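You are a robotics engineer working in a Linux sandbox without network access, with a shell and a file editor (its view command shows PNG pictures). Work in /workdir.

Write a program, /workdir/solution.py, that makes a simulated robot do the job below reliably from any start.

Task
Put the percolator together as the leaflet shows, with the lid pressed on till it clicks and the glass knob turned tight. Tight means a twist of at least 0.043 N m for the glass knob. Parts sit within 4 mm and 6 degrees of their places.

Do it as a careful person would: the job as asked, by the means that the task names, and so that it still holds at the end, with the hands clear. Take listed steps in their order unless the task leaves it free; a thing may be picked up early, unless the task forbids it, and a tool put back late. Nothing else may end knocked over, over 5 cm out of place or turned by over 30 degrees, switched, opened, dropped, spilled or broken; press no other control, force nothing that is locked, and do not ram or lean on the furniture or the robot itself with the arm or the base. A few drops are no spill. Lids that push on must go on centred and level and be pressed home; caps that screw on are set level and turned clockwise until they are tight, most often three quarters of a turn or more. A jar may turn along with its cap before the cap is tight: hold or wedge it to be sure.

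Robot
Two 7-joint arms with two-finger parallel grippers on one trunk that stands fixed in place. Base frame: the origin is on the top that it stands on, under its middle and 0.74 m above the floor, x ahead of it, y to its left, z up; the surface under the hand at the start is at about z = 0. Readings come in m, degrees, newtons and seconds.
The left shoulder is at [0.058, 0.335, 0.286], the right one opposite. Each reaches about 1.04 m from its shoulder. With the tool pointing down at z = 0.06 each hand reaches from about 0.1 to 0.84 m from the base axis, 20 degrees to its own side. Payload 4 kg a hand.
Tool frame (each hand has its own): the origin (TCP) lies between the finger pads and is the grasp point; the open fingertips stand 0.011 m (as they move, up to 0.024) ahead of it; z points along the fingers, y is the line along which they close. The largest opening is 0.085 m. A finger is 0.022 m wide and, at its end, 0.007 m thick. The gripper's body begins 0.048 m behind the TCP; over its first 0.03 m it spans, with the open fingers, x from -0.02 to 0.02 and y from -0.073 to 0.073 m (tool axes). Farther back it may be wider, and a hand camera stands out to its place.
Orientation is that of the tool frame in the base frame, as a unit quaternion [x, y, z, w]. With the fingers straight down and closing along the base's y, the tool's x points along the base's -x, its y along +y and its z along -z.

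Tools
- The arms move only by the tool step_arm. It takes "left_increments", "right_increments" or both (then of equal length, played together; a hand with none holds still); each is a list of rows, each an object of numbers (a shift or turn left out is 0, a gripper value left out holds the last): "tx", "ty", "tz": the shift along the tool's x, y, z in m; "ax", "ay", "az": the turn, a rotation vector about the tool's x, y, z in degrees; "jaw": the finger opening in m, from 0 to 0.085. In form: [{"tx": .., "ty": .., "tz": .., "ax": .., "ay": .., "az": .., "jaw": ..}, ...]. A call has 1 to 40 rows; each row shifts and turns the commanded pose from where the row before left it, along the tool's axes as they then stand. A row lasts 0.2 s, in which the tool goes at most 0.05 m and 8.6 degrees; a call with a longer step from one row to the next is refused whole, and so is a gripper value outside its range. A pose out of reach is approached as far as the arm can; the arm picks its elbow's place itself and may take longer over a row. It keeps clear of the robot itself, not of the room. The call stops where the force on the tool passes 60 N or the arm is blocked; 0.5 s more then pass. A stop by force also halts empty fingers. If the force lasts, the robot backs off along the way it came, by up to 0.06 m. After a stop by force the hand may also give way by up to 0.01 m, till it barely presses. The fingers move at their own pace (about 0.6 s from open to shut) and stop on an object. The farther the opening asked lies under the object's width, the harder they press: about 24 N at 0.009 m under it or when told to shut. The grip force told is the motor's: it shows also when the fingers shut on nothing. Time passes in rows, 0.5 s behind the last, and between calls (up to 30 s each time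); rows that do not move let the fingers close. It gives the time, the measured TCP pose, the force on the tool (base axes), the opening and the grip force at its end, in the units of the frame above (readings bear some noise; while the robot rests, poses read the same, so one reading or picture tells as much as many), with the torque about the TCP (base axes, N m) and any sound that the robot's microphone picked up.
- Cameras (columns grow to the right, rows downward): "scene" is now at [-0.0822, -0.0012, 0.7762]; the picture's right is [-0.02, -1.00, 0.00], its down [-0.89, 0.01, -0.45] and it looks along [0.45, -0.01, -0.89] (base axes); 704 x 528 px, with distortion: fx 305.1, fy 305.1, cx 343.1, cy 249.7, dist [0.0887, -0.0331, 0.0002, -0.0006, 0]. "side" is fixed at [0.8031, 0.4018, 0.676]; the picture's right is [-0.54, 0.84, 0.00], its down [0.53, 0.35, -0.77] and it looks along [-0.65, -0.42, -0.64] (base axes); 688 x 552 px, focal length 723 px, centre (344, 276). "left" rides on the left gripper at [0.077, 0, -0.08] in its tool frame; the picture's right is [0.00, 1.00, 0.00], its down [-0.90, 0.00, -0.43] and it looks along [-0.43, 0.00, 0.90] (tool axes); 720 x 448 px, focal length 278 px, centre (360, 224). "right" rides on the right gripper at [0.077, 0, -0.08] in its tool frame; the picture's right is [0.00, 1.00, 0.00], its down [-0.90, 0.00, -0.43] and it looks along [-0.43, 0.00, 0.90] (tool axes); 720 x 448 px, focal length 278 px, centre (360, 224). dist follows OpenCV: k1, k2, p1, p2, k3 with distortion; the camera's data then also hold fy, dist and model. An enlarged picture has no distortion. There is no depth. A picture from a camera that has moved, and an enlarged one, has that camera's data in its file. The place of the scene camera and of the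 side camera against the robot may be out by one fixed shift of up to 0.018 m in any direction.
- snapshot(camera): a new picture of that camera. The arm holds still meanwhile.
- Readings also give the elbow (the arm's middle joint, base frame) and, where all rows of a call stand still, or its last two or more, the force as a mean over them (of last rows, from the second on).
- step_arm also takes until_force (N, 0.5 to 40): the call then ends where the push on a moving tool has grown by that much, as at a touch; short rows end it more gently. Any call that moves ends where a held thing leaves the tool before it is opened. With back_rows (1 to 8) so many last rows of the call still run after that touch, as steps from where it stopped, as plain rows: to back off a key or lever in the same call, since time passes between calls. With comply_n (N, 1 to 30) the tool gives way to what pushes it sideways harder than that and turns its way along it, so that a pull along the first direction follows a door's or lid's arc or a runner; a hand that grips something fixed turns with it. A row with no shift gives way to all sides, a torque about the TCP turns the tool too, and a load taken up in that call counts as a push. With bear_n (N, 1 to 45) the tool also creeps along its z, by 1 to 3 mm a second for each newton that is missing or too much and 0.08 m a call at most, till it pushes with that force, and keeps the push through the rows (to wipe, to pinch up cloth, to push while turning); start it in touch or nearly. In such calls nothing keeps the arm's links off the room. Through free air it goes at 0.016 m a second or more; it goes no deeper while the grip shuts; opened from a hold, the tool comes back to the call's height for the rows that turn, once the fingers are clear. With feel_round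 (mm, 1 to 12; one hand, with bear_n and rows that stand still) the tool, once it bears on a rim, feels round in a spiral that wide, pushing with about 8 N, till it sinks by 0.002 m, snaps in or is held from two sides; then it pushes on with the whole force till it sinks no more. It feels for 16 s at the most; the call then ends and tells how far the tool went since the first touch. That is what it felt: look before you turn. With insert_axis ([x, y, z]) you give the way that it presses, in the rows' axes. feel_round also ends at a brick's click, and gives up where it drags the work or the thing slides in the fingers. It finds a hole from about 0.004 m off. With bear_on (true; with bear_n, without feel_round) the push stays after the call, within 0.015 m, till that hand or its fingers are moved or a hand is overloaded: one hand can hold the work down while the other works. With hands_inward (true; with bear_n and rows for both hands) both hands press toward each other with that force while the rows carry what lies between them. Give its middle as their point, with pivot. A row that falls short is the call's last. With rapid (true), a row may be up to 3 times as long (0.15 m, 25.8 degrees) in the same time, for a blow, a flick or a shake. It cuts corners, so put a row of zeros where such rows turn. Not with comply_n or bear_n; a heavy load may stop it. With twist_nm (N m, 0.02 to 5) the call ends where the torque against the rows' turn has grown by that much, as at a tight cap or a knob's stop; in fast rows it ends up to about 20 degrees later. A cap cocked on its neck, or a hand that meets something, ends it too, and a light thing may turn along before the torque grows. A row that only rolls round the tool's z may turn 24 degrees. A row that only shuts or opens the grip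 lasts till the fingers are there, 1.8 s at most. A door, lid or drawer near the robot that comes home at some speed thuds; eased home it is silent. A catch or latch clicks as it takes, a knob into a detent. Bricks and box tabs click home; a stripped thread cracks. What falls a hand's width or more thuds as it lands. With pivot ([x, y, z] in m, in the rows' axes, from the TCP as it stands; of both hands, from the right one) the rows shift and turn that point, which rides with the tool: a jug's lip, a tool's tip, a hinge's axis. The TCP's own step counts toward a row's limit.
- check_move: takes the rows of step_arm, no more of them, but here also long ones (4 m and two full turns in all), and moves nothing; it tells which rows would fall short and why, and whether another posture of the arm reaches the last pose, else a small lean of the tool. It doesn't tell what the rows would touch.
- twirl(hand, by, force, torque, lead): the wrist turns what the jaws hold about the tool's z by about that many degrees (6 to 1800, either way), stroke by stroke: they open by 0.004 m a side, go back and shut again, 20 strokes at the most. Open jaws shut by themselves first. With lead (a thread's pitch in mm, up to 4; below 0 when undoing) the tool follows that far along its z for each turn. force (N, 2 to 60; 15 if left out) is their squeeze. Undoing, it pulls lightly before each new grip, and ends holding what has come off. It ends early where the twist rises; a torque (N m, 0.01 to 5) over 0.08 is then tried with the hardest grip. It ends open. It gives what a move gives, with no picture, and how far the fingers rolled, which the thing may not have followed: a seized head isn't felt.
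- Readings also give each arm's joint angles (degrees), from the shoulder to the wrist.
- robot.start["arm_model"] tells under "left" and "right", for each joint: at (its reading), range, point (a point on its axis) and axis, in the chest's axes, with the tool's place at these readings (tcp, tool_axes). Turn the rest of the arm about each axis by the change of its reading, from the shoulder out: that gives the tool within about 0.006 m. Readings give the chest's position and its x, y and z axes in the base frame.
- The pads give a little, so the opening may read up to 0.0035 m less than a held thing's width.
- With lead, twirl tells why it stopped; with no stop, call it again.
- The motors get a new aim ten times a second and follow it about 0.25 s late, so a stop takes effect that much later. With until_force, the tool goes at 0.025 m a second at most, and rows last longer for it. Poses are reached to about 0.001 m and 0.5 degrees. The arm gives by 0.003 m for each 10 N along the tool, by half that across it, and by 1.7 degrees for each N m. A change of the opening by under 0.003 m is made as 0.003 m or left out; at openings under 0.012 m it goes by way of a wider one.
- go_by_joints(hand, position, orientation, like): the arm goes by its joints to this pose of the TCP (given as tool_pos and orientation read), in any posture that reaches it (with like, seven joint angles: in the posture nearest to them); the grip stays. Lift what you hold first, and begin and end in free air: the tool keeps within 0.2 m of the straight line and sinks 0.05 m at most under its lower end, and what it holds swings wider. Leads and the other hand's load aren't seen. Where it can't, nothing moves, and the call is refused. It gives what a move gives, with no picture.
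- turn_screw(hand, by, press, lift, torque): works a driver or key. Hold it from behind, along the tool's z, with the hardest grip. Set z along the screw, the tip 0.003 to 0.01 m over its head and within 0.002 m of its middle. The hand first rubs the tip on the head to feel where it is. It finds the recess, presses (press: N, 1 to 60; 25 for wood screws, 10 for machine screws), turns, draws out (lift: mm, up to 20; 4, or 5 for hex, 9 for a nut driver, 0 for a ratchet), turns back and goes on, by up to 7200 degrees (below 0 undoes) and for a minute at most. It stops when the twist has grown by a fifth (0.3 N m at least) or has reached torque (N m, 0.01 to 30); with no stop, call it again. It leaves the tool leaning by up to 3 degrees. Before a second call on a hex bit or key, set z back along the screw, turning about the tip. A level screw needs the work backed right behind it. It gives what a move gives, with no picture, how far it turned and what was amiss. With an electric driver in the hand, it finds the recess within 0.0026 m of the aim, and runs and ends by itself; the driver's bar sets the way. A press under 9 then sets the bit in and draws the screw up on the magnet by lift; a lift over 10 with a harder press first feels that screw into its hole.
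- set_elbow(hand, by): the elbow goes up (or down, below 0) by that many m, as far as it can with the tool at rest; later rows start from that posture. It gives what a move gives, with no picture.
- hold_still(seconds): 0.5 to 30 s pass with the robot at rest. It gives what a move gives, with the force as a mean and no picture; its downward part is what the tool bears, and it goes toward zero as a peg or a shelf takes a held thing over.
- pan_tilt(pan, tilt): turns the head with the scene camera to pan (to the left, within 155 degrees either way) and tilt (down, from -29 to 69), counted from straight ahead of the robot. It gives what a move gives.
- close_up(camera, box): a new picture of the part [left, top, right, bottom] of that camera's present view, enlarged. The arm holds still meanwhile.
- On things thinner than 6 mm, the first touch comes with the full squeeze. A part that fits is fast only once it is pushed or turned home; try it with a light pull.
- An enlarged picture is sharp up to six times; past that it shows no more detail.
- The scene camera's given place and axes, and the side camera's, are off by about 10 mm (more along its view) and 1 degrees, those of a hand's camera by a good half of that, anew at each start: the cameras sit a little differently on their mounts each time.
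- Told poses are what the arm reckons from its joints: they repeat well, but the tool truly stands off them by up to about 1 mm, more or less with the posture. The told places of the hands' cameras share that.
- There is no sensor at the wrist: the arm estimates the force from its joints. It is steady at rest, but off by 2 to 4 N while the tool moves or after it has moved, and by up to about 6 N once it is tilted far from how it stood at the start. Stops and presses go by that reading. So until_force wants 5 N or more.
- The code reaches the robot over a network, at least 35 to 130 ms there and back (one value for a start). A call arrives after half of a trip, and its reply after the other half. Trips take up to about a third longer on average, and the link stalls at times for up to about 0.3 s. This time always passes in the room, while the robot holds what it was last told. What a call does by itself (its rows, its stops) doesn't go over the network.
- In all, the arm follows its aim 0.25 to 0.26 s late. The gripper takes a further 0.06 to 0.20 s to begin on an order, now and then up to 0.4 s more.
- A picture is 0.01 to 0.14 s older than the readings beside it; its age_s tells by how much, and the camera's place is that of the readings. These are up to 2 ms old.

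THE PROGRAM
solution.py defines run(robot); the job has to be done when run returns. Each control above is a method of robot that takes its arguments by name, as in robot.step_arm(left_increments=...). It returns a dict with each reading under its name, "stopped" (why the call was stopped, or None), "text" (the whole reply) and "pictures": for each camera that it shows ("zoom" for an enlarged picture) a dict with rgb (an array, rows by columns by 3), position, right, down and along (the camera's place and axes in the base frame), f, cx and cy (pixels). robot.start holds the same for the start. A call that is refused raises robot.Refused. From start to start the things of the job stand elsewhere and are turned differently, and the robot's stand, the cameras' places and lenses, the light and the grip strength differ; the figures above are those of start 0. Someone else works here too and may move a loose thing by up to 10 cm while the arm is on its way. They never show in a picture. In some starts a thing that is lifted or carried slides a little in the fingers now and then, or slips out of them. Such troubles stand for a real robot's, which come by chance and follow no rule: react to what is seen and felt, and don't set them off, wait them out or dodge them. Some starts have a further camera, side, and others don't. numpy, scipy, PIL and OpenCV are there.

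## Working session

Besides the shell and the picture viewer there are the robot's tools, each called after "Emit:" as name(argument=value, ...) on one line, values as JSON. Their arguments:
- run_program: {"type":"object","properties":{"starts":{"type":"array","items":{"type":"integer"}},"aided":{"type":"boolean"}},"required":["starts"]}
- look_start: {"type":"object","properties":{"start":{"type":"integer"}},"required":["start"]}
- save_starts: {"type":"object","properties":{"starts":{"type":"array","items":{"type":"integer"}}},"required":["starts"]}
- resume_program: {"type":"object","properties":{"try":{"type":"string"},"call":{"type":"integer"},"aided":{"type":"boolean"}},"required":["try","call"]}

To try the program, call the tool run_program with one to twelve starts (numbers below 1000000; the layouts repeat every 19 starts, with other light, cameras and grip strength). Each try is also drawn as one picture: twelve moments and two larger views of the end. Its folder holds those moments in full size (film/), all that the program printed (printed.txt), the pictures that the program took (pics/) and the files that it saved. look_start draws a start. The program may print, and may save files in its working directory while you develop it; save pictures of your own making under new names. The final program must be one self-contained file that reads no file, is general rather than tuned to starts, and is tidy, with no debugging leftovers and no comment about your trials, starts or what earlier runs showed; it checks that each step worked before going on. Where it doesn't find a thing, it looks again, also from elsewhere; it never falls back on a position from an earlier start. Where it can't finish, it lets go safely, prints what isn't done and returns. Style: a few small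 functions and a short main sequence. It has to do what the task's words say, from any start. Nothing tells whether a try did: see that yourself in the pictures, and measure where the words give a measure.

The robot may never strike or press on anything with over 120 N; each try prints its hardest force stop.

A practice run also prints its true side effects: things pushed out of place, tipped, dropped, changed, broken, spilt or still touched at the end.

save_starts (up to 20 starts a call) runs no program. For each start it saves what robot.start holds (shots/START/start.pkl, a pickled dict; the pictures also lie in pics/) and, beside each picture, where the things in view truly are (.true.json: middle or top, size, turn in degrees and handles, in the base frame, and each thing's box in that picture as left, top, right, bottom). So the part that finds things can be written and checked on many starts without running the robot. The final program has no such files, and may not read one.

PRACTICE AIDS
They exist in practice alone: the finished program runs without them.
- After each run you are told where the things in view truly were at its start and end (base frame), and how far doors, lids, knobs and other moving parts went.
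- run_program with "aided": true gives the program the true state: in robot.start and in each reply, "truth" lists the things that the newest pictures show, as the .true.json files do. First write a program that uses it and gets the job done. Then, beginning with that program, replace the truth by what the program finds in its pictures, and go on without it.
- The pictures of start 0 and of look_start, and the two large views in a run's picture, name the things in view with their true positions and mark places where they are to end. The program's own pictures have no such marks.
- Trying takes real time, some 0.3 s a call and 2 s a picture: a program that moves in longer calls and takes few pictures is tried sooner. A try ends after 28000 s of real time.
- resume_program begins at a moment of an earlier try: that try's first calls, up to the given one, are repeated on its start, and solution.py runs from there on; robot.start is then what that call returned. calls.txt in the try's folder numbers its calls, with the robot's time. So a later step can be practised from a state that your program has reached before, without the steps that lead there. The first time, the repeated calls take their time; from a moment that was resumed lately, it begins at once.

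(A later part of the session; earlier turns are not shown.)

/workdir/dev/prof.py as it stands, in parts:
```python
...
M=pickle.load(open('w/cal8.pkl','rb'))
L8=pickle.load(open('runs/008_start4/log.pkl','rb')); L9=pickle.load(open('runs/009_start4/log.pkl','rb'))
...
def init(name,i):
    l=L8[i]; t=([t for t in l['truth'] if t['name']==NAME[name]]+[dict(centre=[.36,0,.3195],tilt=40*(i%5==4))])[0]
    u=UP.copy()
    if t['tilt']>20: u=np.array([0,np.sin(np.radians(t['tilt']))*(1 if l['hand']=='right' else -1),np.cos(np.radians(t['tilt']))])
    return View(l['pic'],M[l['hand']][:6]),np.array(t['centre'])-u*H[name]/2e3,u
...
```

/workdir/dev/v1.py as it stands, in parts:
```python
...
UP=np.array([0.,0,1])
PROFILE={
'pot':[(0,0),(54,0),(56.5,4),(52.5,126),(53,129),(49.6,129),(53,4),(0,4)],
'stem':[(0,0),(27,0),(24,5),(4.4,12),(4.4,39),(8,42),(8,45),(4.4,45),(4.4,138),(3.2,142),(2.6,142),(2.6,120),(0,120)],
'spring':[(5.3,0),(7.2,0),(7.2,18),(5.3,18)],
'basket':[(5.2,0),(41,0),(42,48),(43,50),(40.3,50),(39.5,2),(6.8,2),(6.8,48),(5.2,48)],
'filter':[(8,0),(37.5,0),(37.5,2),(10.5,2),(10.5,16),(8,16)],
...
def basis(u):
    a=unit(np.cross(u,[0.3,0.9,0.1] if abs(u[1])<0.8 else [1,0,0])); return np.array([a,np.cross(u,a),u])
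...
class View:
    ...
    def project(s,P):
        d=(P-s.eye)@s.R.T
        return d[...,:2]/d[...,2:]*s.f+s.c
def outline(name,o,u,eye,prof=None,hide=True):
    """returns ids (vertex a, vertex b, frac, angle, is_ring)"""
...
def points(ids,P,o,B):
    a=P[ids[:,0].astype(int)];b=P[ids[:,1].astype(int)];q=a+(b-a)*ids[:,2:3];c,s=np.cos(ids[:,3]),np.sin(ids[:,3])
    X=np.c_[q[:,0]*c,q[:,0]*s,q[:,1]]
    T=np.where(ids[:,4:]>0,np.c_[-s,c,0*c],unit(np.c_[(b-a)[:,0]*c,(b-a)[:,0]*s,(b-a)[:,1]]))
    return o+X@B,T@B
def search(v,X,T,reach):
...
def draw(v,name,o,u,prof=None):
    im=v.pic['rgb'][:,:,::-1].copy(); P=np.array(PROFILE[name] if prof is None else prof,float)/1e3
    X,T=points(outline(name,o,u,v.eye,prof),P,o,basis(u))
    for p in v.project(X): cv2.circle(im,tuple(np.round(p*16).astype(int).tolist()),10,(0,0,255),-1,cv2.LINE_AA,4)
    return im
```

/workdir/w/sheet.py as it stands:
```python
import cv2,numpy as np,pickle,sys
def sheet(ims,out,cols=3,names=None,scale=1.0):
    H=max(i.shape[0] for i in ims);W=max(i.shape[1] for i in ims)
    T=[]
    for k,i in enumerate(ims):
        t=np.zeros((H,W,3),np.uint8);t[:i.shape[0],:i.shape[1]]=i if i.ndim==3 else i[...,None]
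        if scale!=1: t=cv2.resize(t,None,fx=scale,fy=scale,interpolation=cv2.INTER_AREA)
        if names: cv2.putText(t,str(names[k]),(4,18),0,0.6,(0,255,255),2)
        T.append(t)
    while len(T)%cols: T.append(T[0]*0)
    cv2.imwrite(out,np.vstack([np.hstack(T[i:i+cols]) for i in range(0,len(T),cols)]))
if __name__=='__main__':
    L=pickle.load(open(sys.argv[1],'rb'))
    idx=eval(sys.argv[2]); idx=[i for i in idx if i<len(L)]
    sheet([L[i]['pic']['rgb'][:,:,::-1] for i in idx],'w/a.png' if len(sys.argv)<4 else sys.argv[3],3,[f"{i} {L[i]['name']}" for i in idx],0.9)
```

View /workdir/w/a.png

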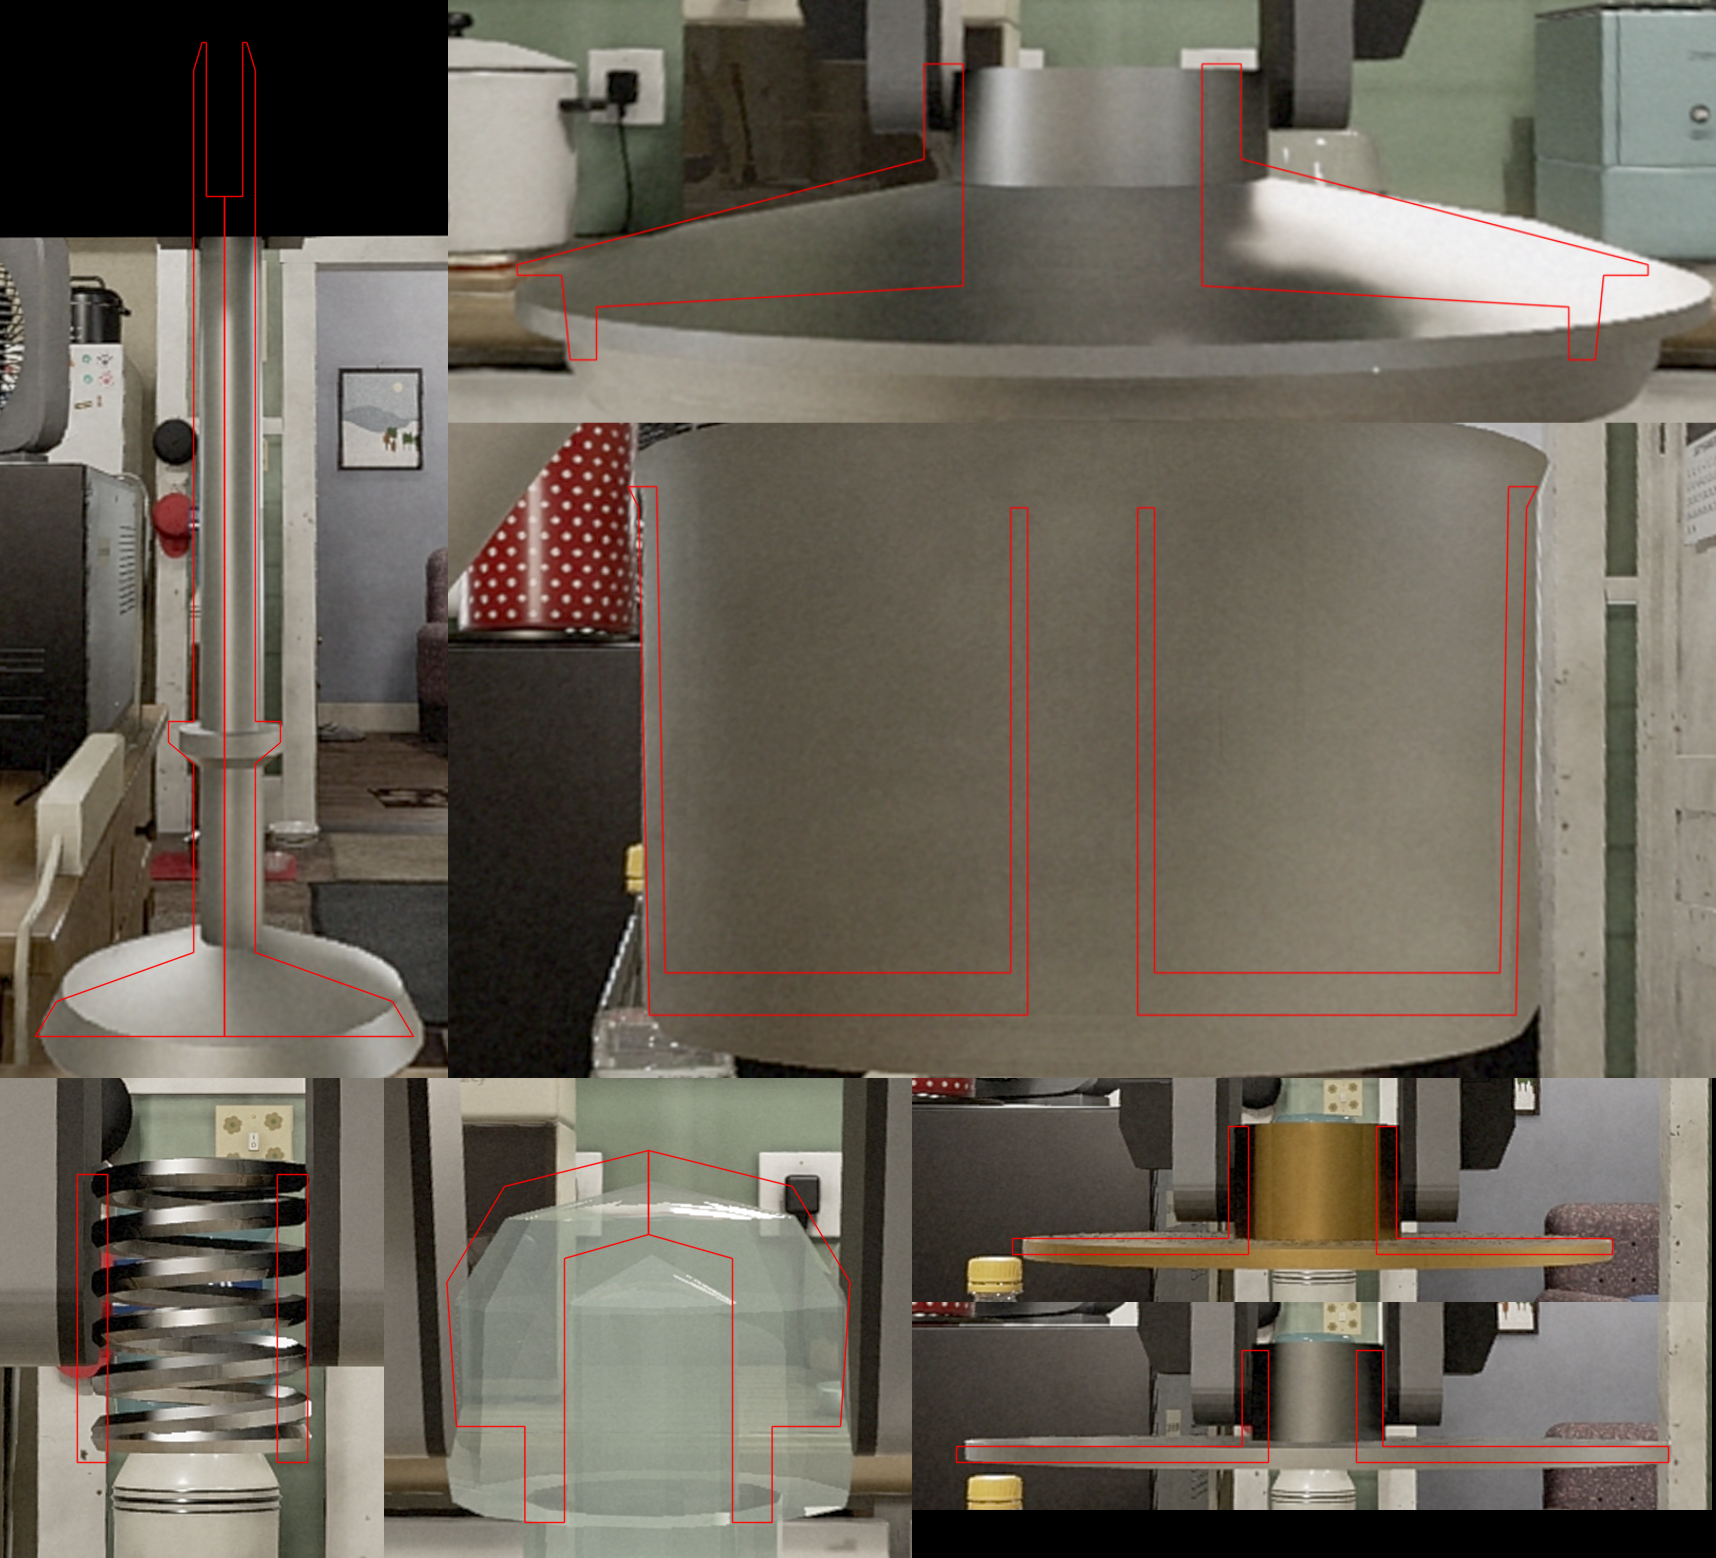

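```bash
cd /workdir && cat > dev/prof2.py <<'E'
import sys;sys.path[:0]=['dev','w','src']
from prof import *
PROFILE['knob']=[(6.8,0),(10.3,0),(10.3,8),(16.7,8),(16.3,24),(12.2,31),(0,34),(0,28),(6.8,24)]
PROFILE['lid']=[(11.3,7),(45,7),(45,0),(47.5,0),(49.5,3),(49.5,8),(53.5,8),(53.5,10),(15,19),(15,28),(11.3,28)]
PROFILE['stem']=[(0,0),(27,0),(24.5,6),(4.4,14),(4.4,39.5),(7.5,41),(7.5,44),(4.4,44),(4.4,138),(3.5,142),(2.7,142),(2.7,120),(0,120)]
PROFILE['spring']=[(5.2,0),(6.8,0),(6.8,18),(5.2,18)]
PROFILE['basket']=[(5.2,0),(40.5,0),(41.3,47),(43,50),(40.3,50),(39,4),(6.8,4),(6.8,50),(5.2,50)]
def v9(name,i,z):
    l=L9[i]; return View(l['pic'],M[l['hand']][:6]),np.array([.3037,-.0397,z]),UP.copy()
def before(name,i,xy):
    l=L8[i]; return View(l['pic'],M[l['hand']][:6]),np.r_[xy,.008],UP.copy()
def job(name,items,fixed,zfix,reaches=(2.5,1.5,1,.6,.5)):
    P0=np.array(PROFILE[name],float); free=np.ones(P0.shape,bool); free[P0[:,0]==0,0]=False
    for i,j in fixed: free[i,j]=False
    n=free.sum(); x=np.zeros(n+5*len(items))
    def unpack(x):
        P=P0.copy(); P[free]+=x[:n]; out=[]
        for k,(v,o,u) in enumerate(items):
            y=x[n+5*k:][:5]; B=basis(u); R=Rot.from_rotvec(np.radians(y[3]*B[0]+y[4]*B[1])); out.append((o+y[:3]/1e3,R.apply(B)))
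        return P,out
    for it,reach in enumerate(reaches):
        P,poses=unpack(x); E=[]
        for (v,_,u0),(o,B) in zip(items,poses):
            ids=outline(name,o,B[2],v.eye,P); B1=basis(B[2]); ids[:,3]+=np.arctan2(B1[0]@B[1],B1[0]@B[0])
            X,T=points(ids,P/1e3,o,B); mm=np.linalg.norm(o-v.eye)/v.f*1e3
            q,nn,st,ins=search(v,X,T,max(2,reach/mm)); ok=st>0.008; E.append((ids[ok],q[ok],nn[ok],mm,np.sqrt(np.minimum(st[ok]/0.04,1))))
        def res(x):
            P,poses=unpack(x); r=[]
            for (v,_,_),(o,B),(ids,q,nn,mm,w) in zip(items,poses,E):
                r.append(((v.project(points(ids,P/1e3,o,B)[0])-q)*nn).sum(1)*mm*w)
            y=x[n:].reshape(-1,5); s=reach/6
            return np.r_[np.concatenate(r)/s/np.sqrt(1+abs(np.concatenate(r))/s)**1.5,x[:n]*(30 if it<2 else 1),(y/2).ravel(),(y[zfix,2:]*[5,10,10]).ravel()]
        x=least_squares(res,x,max_nfev=15).x
    P,poses=unpack(x); print(name,[tuple(p) for p in P.round(2).tolist()]); print(x[n:].reshape(-1,5).round(1).tolist())
    return [draw(v,name,o,B[2],P) for (v,_,_),(o,B) in zip(items,poses)]
def off(it,d): return it[0],it[1]+np.array(d)/1e3,it[2]
J={
'stem':lambda:job('stem',[init('stem',i) for i in (10,11,12,13,14)]+[v9('stem',4,.004),v9('stem',5,.004)],[(0,1),(1,1),(9,1),(10,1)],[0,5,6]),
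'spring':lambda:job('spring',[init('spring',i) for i in (15,17,18,19)],[(0,1),(1,1),(2,1),(3,1)],[0],(1,.7,.5,.4,.3)),
'basket':lambda:job('basket',[init('basket',i) for i in (20,21,22,23,24)]+[v9('',16,.066),v9('',17,.066)],[(1,1),(3,1),(4,1)],[0,5,6]),
'filter':lambda:job('filter',[before('filter',25,(.413,.18))]+[init('filter',i) for i in (26,27,28,29)]+[v9('',22,.07)],[(1,1),(4,1),(5,1)],[0,5]),
'spreader':lambda:job('spreader',[before('',30,(.248,-.227))]+[init('spreader',i) for i in (31,32,33,34)],[(1,1),(4,1),(5,1)],[0]),
'lid':lambda:job('lid',[before('',35,(.388,-.369))]+[off(init('lid',i),d) for i,d in ((36,(0,0,-2)),(37,(-1,0,0)),(38,(-3,0,-1)),(39,(-3,0,-1)))]+[v9('',34,.121),v9('',35,.121)],[(2,1),(3,1),(9,1),(10,1)],[0,5,6]),
'knob':lambda:job('knob',[before('',40,(.242,-.357))]+[off(init('knob',i),d) for i,d in ((42,(0,0,-4)),(43,(0,0,-5.5)),(44,(0,2,-4)))],[(0,1),(1,1)],[0],(2,1.5,1,.7,.6)),
'pot':lambda:job('pot',[(View(l['pic'],M[l['hand']][:6]),np.r_[M[l['hand']][6:8],0],UP) for l in L8[:10]],[(0,1),(1,1),(3,1),(4,1)],list(range(10))),
}
if __name__=='__main__':
    ims=[]
    for k in sys.argv[1:]: ims+=J[k]()
    sheet(ims,'w/a.png',4,None,0.66)
E
time python3 dev/prof2.py stem spring basket filter spreader pot; time python3 dev/prof2.py lid knob
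```

```text
stem [(0.0, 0.0), (27.16, 0.0), (24.15, 7.21), (4.4, 13.48), (4.46, 38.7), (7.47, 40.68), (7.65, 43.75), (4.39, 43.89), (4.44, 137.86), (3.48, 142.0), (2.56, 142.0), (1.1, 120.06), (0.0, 120.0)]
[[-0.6, 0.2, 0.0, -0.0, -0.1], [-0.2, 1.6, 0.7, -0.2, -0.6], [-1.4, -0.1, 1.0, 0.3, -0.8], [-0.2, -0.7, 0.1, 1.6, 0.8], [0.6, -0.7, 0.5, -1.1, -0.7], [-0.9, 1.3, -0.3, -0.2, -0.2], [-1.2, -0.0, -0.0, 0.2, -0.2]]
spring [(5.35, 0.0), (6.72, 0.0), (6.89, 18.0), (5.07, 18.0)]
[[-0.0, 0.4, -0.0, 0.0, -0.0], [-1.0, -0.1, -1.1, 0.7, 0.3], [0.0, 1.2, 0.0, -2.9, -0.9], [0.4, 1.9, -0.0, -1.2, 1.5]]
basket [(5.62, 0.12), (41.06, 0.0), (41.32, 47.44), (42.38, 50.0), (39.86, 50.0), (37.78, 4.95), (6.27, 3.42), (6.66, 49.08), (5.66, 49.19)]
[[-0.6, 0.1, 0.2, 0.1, -0.1], [0.1, -0.0, 0.2, -0.0, -0.0], [-0.7, 0.1, 0.0, 0.3, -0.1], [0.6, -0.2, 0.5, 0.2, 0.1], [0.1, 0.5, 0.0, -0.4, -0.5], [-1.3, -0.1, 0.1, -0.2, -0.2], [-1.0, -0.6, -0.0, 0.1, -0.1]]
filter [(7.73, 0.78), (37.18, 0.0), (37.24, 2.03), (10.83, 2.05), (10.72, 16.0), (7.81, 16.0)]
[[-0.2, 0.2, 0.0, 0.1, 0.0], [-0.9, -1.8, -0.5, -0.2, -0.3], [-3.1, -0.3, -4.7, 0.2, -0.6], [0.3, 0.5, -0.1, 0.1, -0.1], [0.5, 4.3, 0.0, -0.0, 0.1], [0.1, -0.2, 0.2, -0.0, 0.0]]
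spreader [(5.22, 0.81), (44.16, 0.0), (44.29, 2.04), (8.63, 2.13), (8.61, 14.0), (5.88, 14.0)]
[[-0.0, 0.6, 0.2, -0.0, -0.0], [0.2, 0.9, 0.2, -1.6, 0.0], [-2.0, 1.1, -2.0, 0.1, -0.0], [0.3, 1.0, 0.7, 0.1, -0.1], [0.9, 3.8, 0.5, -0.1, -0.0]]
pot [(0.0, 0.0), (54.0, 0.0), (55.87, 4.6), (52.54, 129.0), (49.51, 129.0), (52.4, 6.99), (0.0, 4.0)]
[[-0.5, -0.1, 0.3, 0.1, -0.2], [0.0, 0.1, 0.4, -0.0, 0.0], [0.2, -0.4, 0.5, 0.1, 0.1], [-0.2, 0.3, 0.5, -0.0, -0.2], [0.0, 0.3, 0.2, -0.1, -0.0], [0.3, -0.1, -0.3, -0.0, 0.1], [-0.3, 0.2, -0.3, -0.0, -0.1], [-0.2, -0.3, -0.3, 0.1, -0.1], [-0.4, 0.6, -0.7, -0.2, -0.2], [-0.0, 0.3, -0.6, -0.1, 0.1]]
lid [(11.6, 6.51), (45.0, 7.0), (45.82, 0.0), (47.73, 0.0), (49.51, 2.12), (48.67, 8.43), (53.75, 6.97), (53.85, 9.04), (14.9, 17.82), (14.91, 28.0), (11.35, 28.0)]
[[-0.2, -0.5, 0.1, -0.0, 0.1], [-1.1, -0.1, 0.5, -0.8, -0.2], [-0.3, 0.5, -0.1, -0.3, 0.1], [0.5, 1.6, 0.5, -0.4, -0.3], [0.3, 0.1, 0.5, 0.2, -1.0], [-0.1, -0.8, 0.1, -0.1, 0.0], [0.2, -0.3, 0.0, 0.1, 0.1]]
knob [(7.15, 0.0), (9.73, 0.0), (10.6, 8.06), (16.4, 8.05), (16.42, 24.26), (11.91, 31.32), (0.0, 34.0), (0.0, 28.21), (7.11, 24.22)]
[[-1.0, -0.1, 0.0, -0.0, 0.1], [-0.6, -0.7, 0.1, -0.1, -2.0], [-0.4, -0.3, -0.4, 0.3, -0.3], [-1.5, -0.3, -0.6, 0.3, -0.3]]
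real	0m31.347s
user	0m56.562s
sys	0m0.220s

real	0m10.277s
user	0m16.833s
sys	0m0.113s
```

View /workdir/w/a.png

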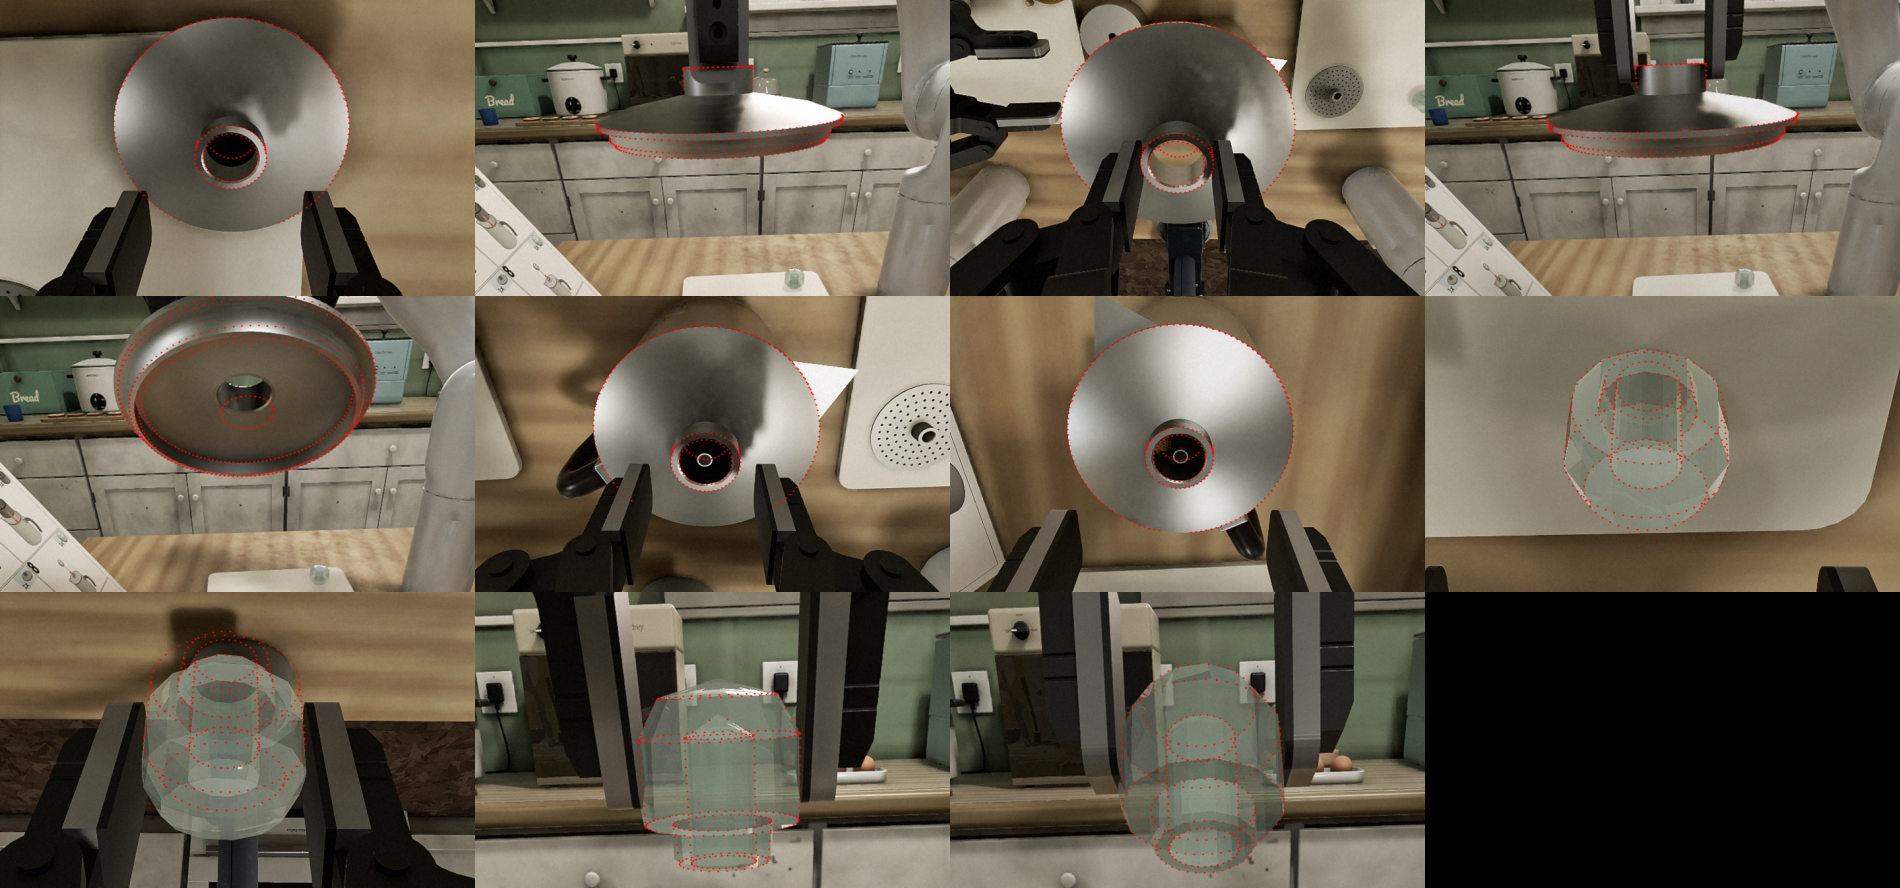

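```bash
cd /workdir && cat > src/a_shapes.py <<'E'
"""Puts the percolator together: pump stem, spring, basket, filter disc, spreader plate, lid, glass knob.

Every part is a body of revolution. It is found by laying its outline over the edges in the pictures,
and the same shapes tell where the hands have room. Lengths are in m and angles in degrees.
"""
from functools import lru_cache
from itertools import product

import cv2
import numpy as np
from numpy.linalg import inv, norm
from scipy.optimize import least_squares
from scipy.spatial import ConvexHull
from scipy.spatial.transform import Rotation

# ---------------------------------------------------------------- shapes

# Half sections as (radius, height) in mm, counterclockwise.
SECTIONS = {
    'pot': [(0, 0), (56, 0), (52.55, 129), (49.55, 129), (52.5, 4), (0, 4)],
    'stem': [(0, 0), (27.1, 0), (24.1, 7), (4.4, 13.5), (4.4, 41), (7.5, 41), (7.5, 44), (4.4, 44), (4.4, 138),
             (3.5, 142), (2.6, 142), (2.6, 120), (0, 120)],
    'spring': [(5.2, 0), (6.85, 0), (6.85, 18), (5.2, 18)],
    'basket': [(5.3, 0), (41, 0), (41.3, 47.4), (42.5, 50), (39.9, 50), (38.5, 4), (6.7, 4), (6.7, 49), (5.5, 49)],
    'filter': [(7.8, 0), (37.2, 0), (37.2, 2), (10.7, 2), (10.7, 16), (7.8, 16)],
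    'spreader': [(5.5, 0), (44.2, 0), (44.2, 2), (8.6, 2), (8.6, 14), (5.9, 14)],
    'lid': [(11.3, 15), (45.8, 7), (45.8, 0), (48, 0), (49.4, 7), (53.7, 7), (53.7, 9), (14.9, 18), (14.9, 28),
            (11.3, 28)],
    'knob': [(7, 0), (10.2, 0), (10.4, 8), (16.4, 8), (16.4, 24.2), (12, 31.2), (0, 31.2), (0, 28), (7, 24.2)],
}
# Straight edges in mm: the pot's spout and handle (along its x), the leaflet's sheet (facing its -x).
WIRES = {
    'pot': [[(-51, 16, 129), (-74, 0, 129), (-51, -16, 129)], [(53, 9, 124), (64, 9, 124), (64, -9, 124), (53, -9, 124)],
            *([(66, y, 116), (88, y, 116), (103, y, 100), (103, y, 70), (92, y, 40)] for y in (-7, 7))],
    'leaflet': [[(-96, -210, 3), (-96, 210, 3), (93, 210, 265), (93, -210, 265), (-96, -210, 3)]],
}
UP = np.array([0., 0., 1.])


def unit(v):
    return v / (norm(v, axis=-1, keepdims=True) + 1e-12)


def pose(place=(0, 0, 0), yaw=0., pitch=0., roll=0.):
    matrix = np.eye(4)
    matrix[:3, :3] = Rotation.from_euler('ZYX', [yaw, pitch, roll], degrees=True).as_matrix()
    matrix[:3, 3] = place
    return matrix


def nudge(change):
    """The pose for a shift (m) and a rotation vector (radians)."""
    matrix = np.eye(4)
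    matrix[:3, :3], matrix[:3, 3] = cv2.Rodrigues(np.array(change[3:], float))[0], change[:3]
    return matrix


def carry(matrix, points):
    return np.asarray(points) @ matrix[:3, :3].T + matrix[:3, 3]


def heading(v):
    return np.degrees(np.arctan2(v[1], v[0]))


def angle(a, b):
    return np.degrees(np.arccos(np.clip(unit(a) @ unit(b), -1, 1)))


def along(corners, gap):
    """Points on a chain of straight lines, and the lines' directions there."""
    rows = [np.r_[a + t * (b - a), unit(b - a)] for a, b in zip(corners, corners[1:])
            for n in [int(norm(b - a) / gap) + 1] for t in (np.arange(n) + .5) / n]
    return np.hsplit(np.array(rows), 2)


def ring(radius, height, count):
    a = np.linspace(0, 2 * np.pi, count, endpoint=False)
    return np.c_[radius * np.cos(a), radius * np.sin(a), height + 0 * a], np.c_[-np.sin(a), np.cos(a), 0 * a]


@lru_cache
def distance_table(name):
    """Signed distance to the section at 4 cells a mm, by height (from -50 mm) and radius."""
    solid = np.zeros((1000, 800), np.uint8)
    for side in (1, -1):
        corners = (np.array(SECTIONS[name]) * [side, 1] + [100, 50]) * 4
        cv2.fillPoly(solid, [np.round(corners * 16).astype(np.int32)], 1, shift=4)
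    table = cv2.distanceTransform(1 - solid, cv2.DIST_L2, 5) - cv2.distanceTransform(solid, cv2.DIST_L2, 5)
    return (table[:, 400:] + 1) / 4000


@lru_cache
def skin(name):
    """Points all over a thing's surface."""
    if name == 'leaflet':
        side = along(np.array([(96, 0, 3), *WIRES[name][0][1:3]]) * [1e-3, 0, 1e-3], 0.012)[0]
        return np.vstack([side + [0, y, 0] for y in np.linspace(-0.21, 0.21, 36)])
    section = np.array(SECTIONS[name] + SECTIONS[name][:1]) / 1000
    rings = [ring(r, h, int(r / 0.001) + 6)[0] for r, h in np.vstack([section, along(section, 0.008)[0]])]
    return np.vstack(rings + [along(np.array(wire) / 1000, 0.004)[0] for wire in WIRES.get(name, [])])


class Thing:
    """A named shape at a pose. Its z is its axis, from the middle of its foot upward."""

    def __init__(self, name, at, match=0.):
        self.name, self.at, self.match = name, at, match
        self.foot, self.axis = at[:3, 3], at[:3, 2]
        self.radius, self.height = np.max(SECTIONS.get(name, [(230, 265)]), 0) / 1000
        self.middle = self.foot + self.axis * self.height / 2
        self.top = self.foot + self.axis * self.height
        self.size = np.hypot(self.radius, self.height / 2)
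        self.tilt = angle(self.axis, UP)

    def moved(self, by):
        return Thing(self.name, by @ self.at, self.match)

    def points(self):
        return carry(self.at, skin(self.name))

    def distance(self, points):
        local = carry(inv(self.at), points)
        row, column = (local[..., 2] + 0.05) * 4000, np.hypot(local[..., 0], local[..., 1]) * 4000
        i, j = np.clip(row, 0, 999), np.minimum(column, 399)
        return distance_table(self.name)[(i + .5).astype(int), (j + .5).astype(int)] + np.hypot(row - i, column - j) / 4000

    def outline(self, view):
        """Points and directions, in the thing's own frame, of the edges that a view should show."""
        eye = carry(inv(self.at), view.eye)
        gap, glass = min(self.size / 15, 0.003 + self.size / 100), self.name == 'knob'
        lines = [along(np.array(wire) / 1000, gap) for wire in WIRES.get(self.name, [])]
        section = np.array(SECTIONS.get(self.name, [])) / 1000
        for (r0, h0), (r, h), (r1, h1) in zip(np.roll(section, 1, 0), section, np.roll(section, -1, 0)):
            if r > 0 and (glass or (r - r0) * (h1 - h) > (h - h0) * (r1 - r)):
                lines.append(ring(r, h, max(32, int(2 * np.pi * r / gap))))
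            if abs(h1 - h) > 0.003 and r + r1 > 0:
                cosine = (r + (r1 - r) / (h1 - h) * (eye[2] - h)) / norm(eye[:2])
                for a in np.radians(heading(eye)) + np.arccos([cosine] * (2 * int(abs(cosine) < 1))) * [[1], [-1]][0] * 0:
                    pass
        return lines


def fingertip(opening):
    """How far the fingertips stand ahead of the tool's origin."""
    return 0.024 - 9 * (opening / 2 - 0.005) ** 2


class Hand:
    """The gripper, its camera and the wrist as boxes, mirrored in the tool's y."""

    def __init__(self, at, opening):
        self.at = at
        g, t = 500 * opening, 1000 * fingertip(opening)
        self.boxes = np.array([
            [(-11, g, t - 38), (11, g + 7, t)], [(-8, g, t - 40), (8, g + 14, t - 7)],
            [(-19, g, t - 54), (19, g + 19, t - 40)], [(-19, 6, -48), (19, g + 33, t - 52)],
            [(-20, -9, -80), (20, 73, -48)], [(-40, -9, -150), (40, 62, -78)], [(-48, -9, -330), (48, 48, -150)],
            [(30, -9, -120), (98, 20, -84)], [(30, -9, -205), (85, 46, -150)]]) / 1000

    def distance(self, points, boxes=slice(None)):
        local = carry(inv(self.at), points)[..., None, :]
        local[..., 1] = abs(local[..., 1])
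        return np.maximum(self.boxes[boxes, 0] - local, local - self.boxes[boxes, 1]).max(-1).min(-1)

    def corners(self):
        corners = np.array([corner for box in self.boxes for corner in product(*box.T)])
        return carry(self.at, np.vstack([corners, corners * [1, -1, 1]]))
E
cat > dev/hb.py <<'E'
import sys,pickle;sys.path[:0]=['dev','w','src']
from v1 import View
from a_shapes import *
from sheet import sheet
M=pickle.load(open('w/cal8.pkl','rb'))
L8=pickle.load(open('runs/008_start4/log.pkl','rb'))
ims=[]
for i,h in ((12,'right'),(23,'left'),(28,'left'),(29,'left'),(38,'right'),(27,'left'),(35,'right'),(37,'left'),(24,'left')):
    l=L8[i]; v=View(l['pic'],M[l['hand']][:6]); r=l['read']
    T=np.eye(4);T[:3,:3]=Rotation.from_quat(r[h+'_orientation']).as_matrix();T[:3,3]=r[h+'_tool_pos']
    C=Hand(T,r[h+'_gripper_width']).corners().reshape(-1,8,3); im=(255*(l['pic']['rgb'][:,:,::-1]/255)**.6).astype(np.uint8).copy()
    for k,c in enumerate(C):
        if ((c-v.eye)@v.R[2]).min()<0.01: continue
        p=v.project(c); cv2.polylines(im,[cv2.convexHull(p.astype(np.int32))],True,[(0,0,255),(0,255,0),(255,0,0),(0,255,255),(255,0,255)][k%9%5],1)
    ims.append(im)
sheet(ims,'w/a.png',3,None,0.85)
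E
python3 dev/hb.py && echo ok
```

```text
ok
```

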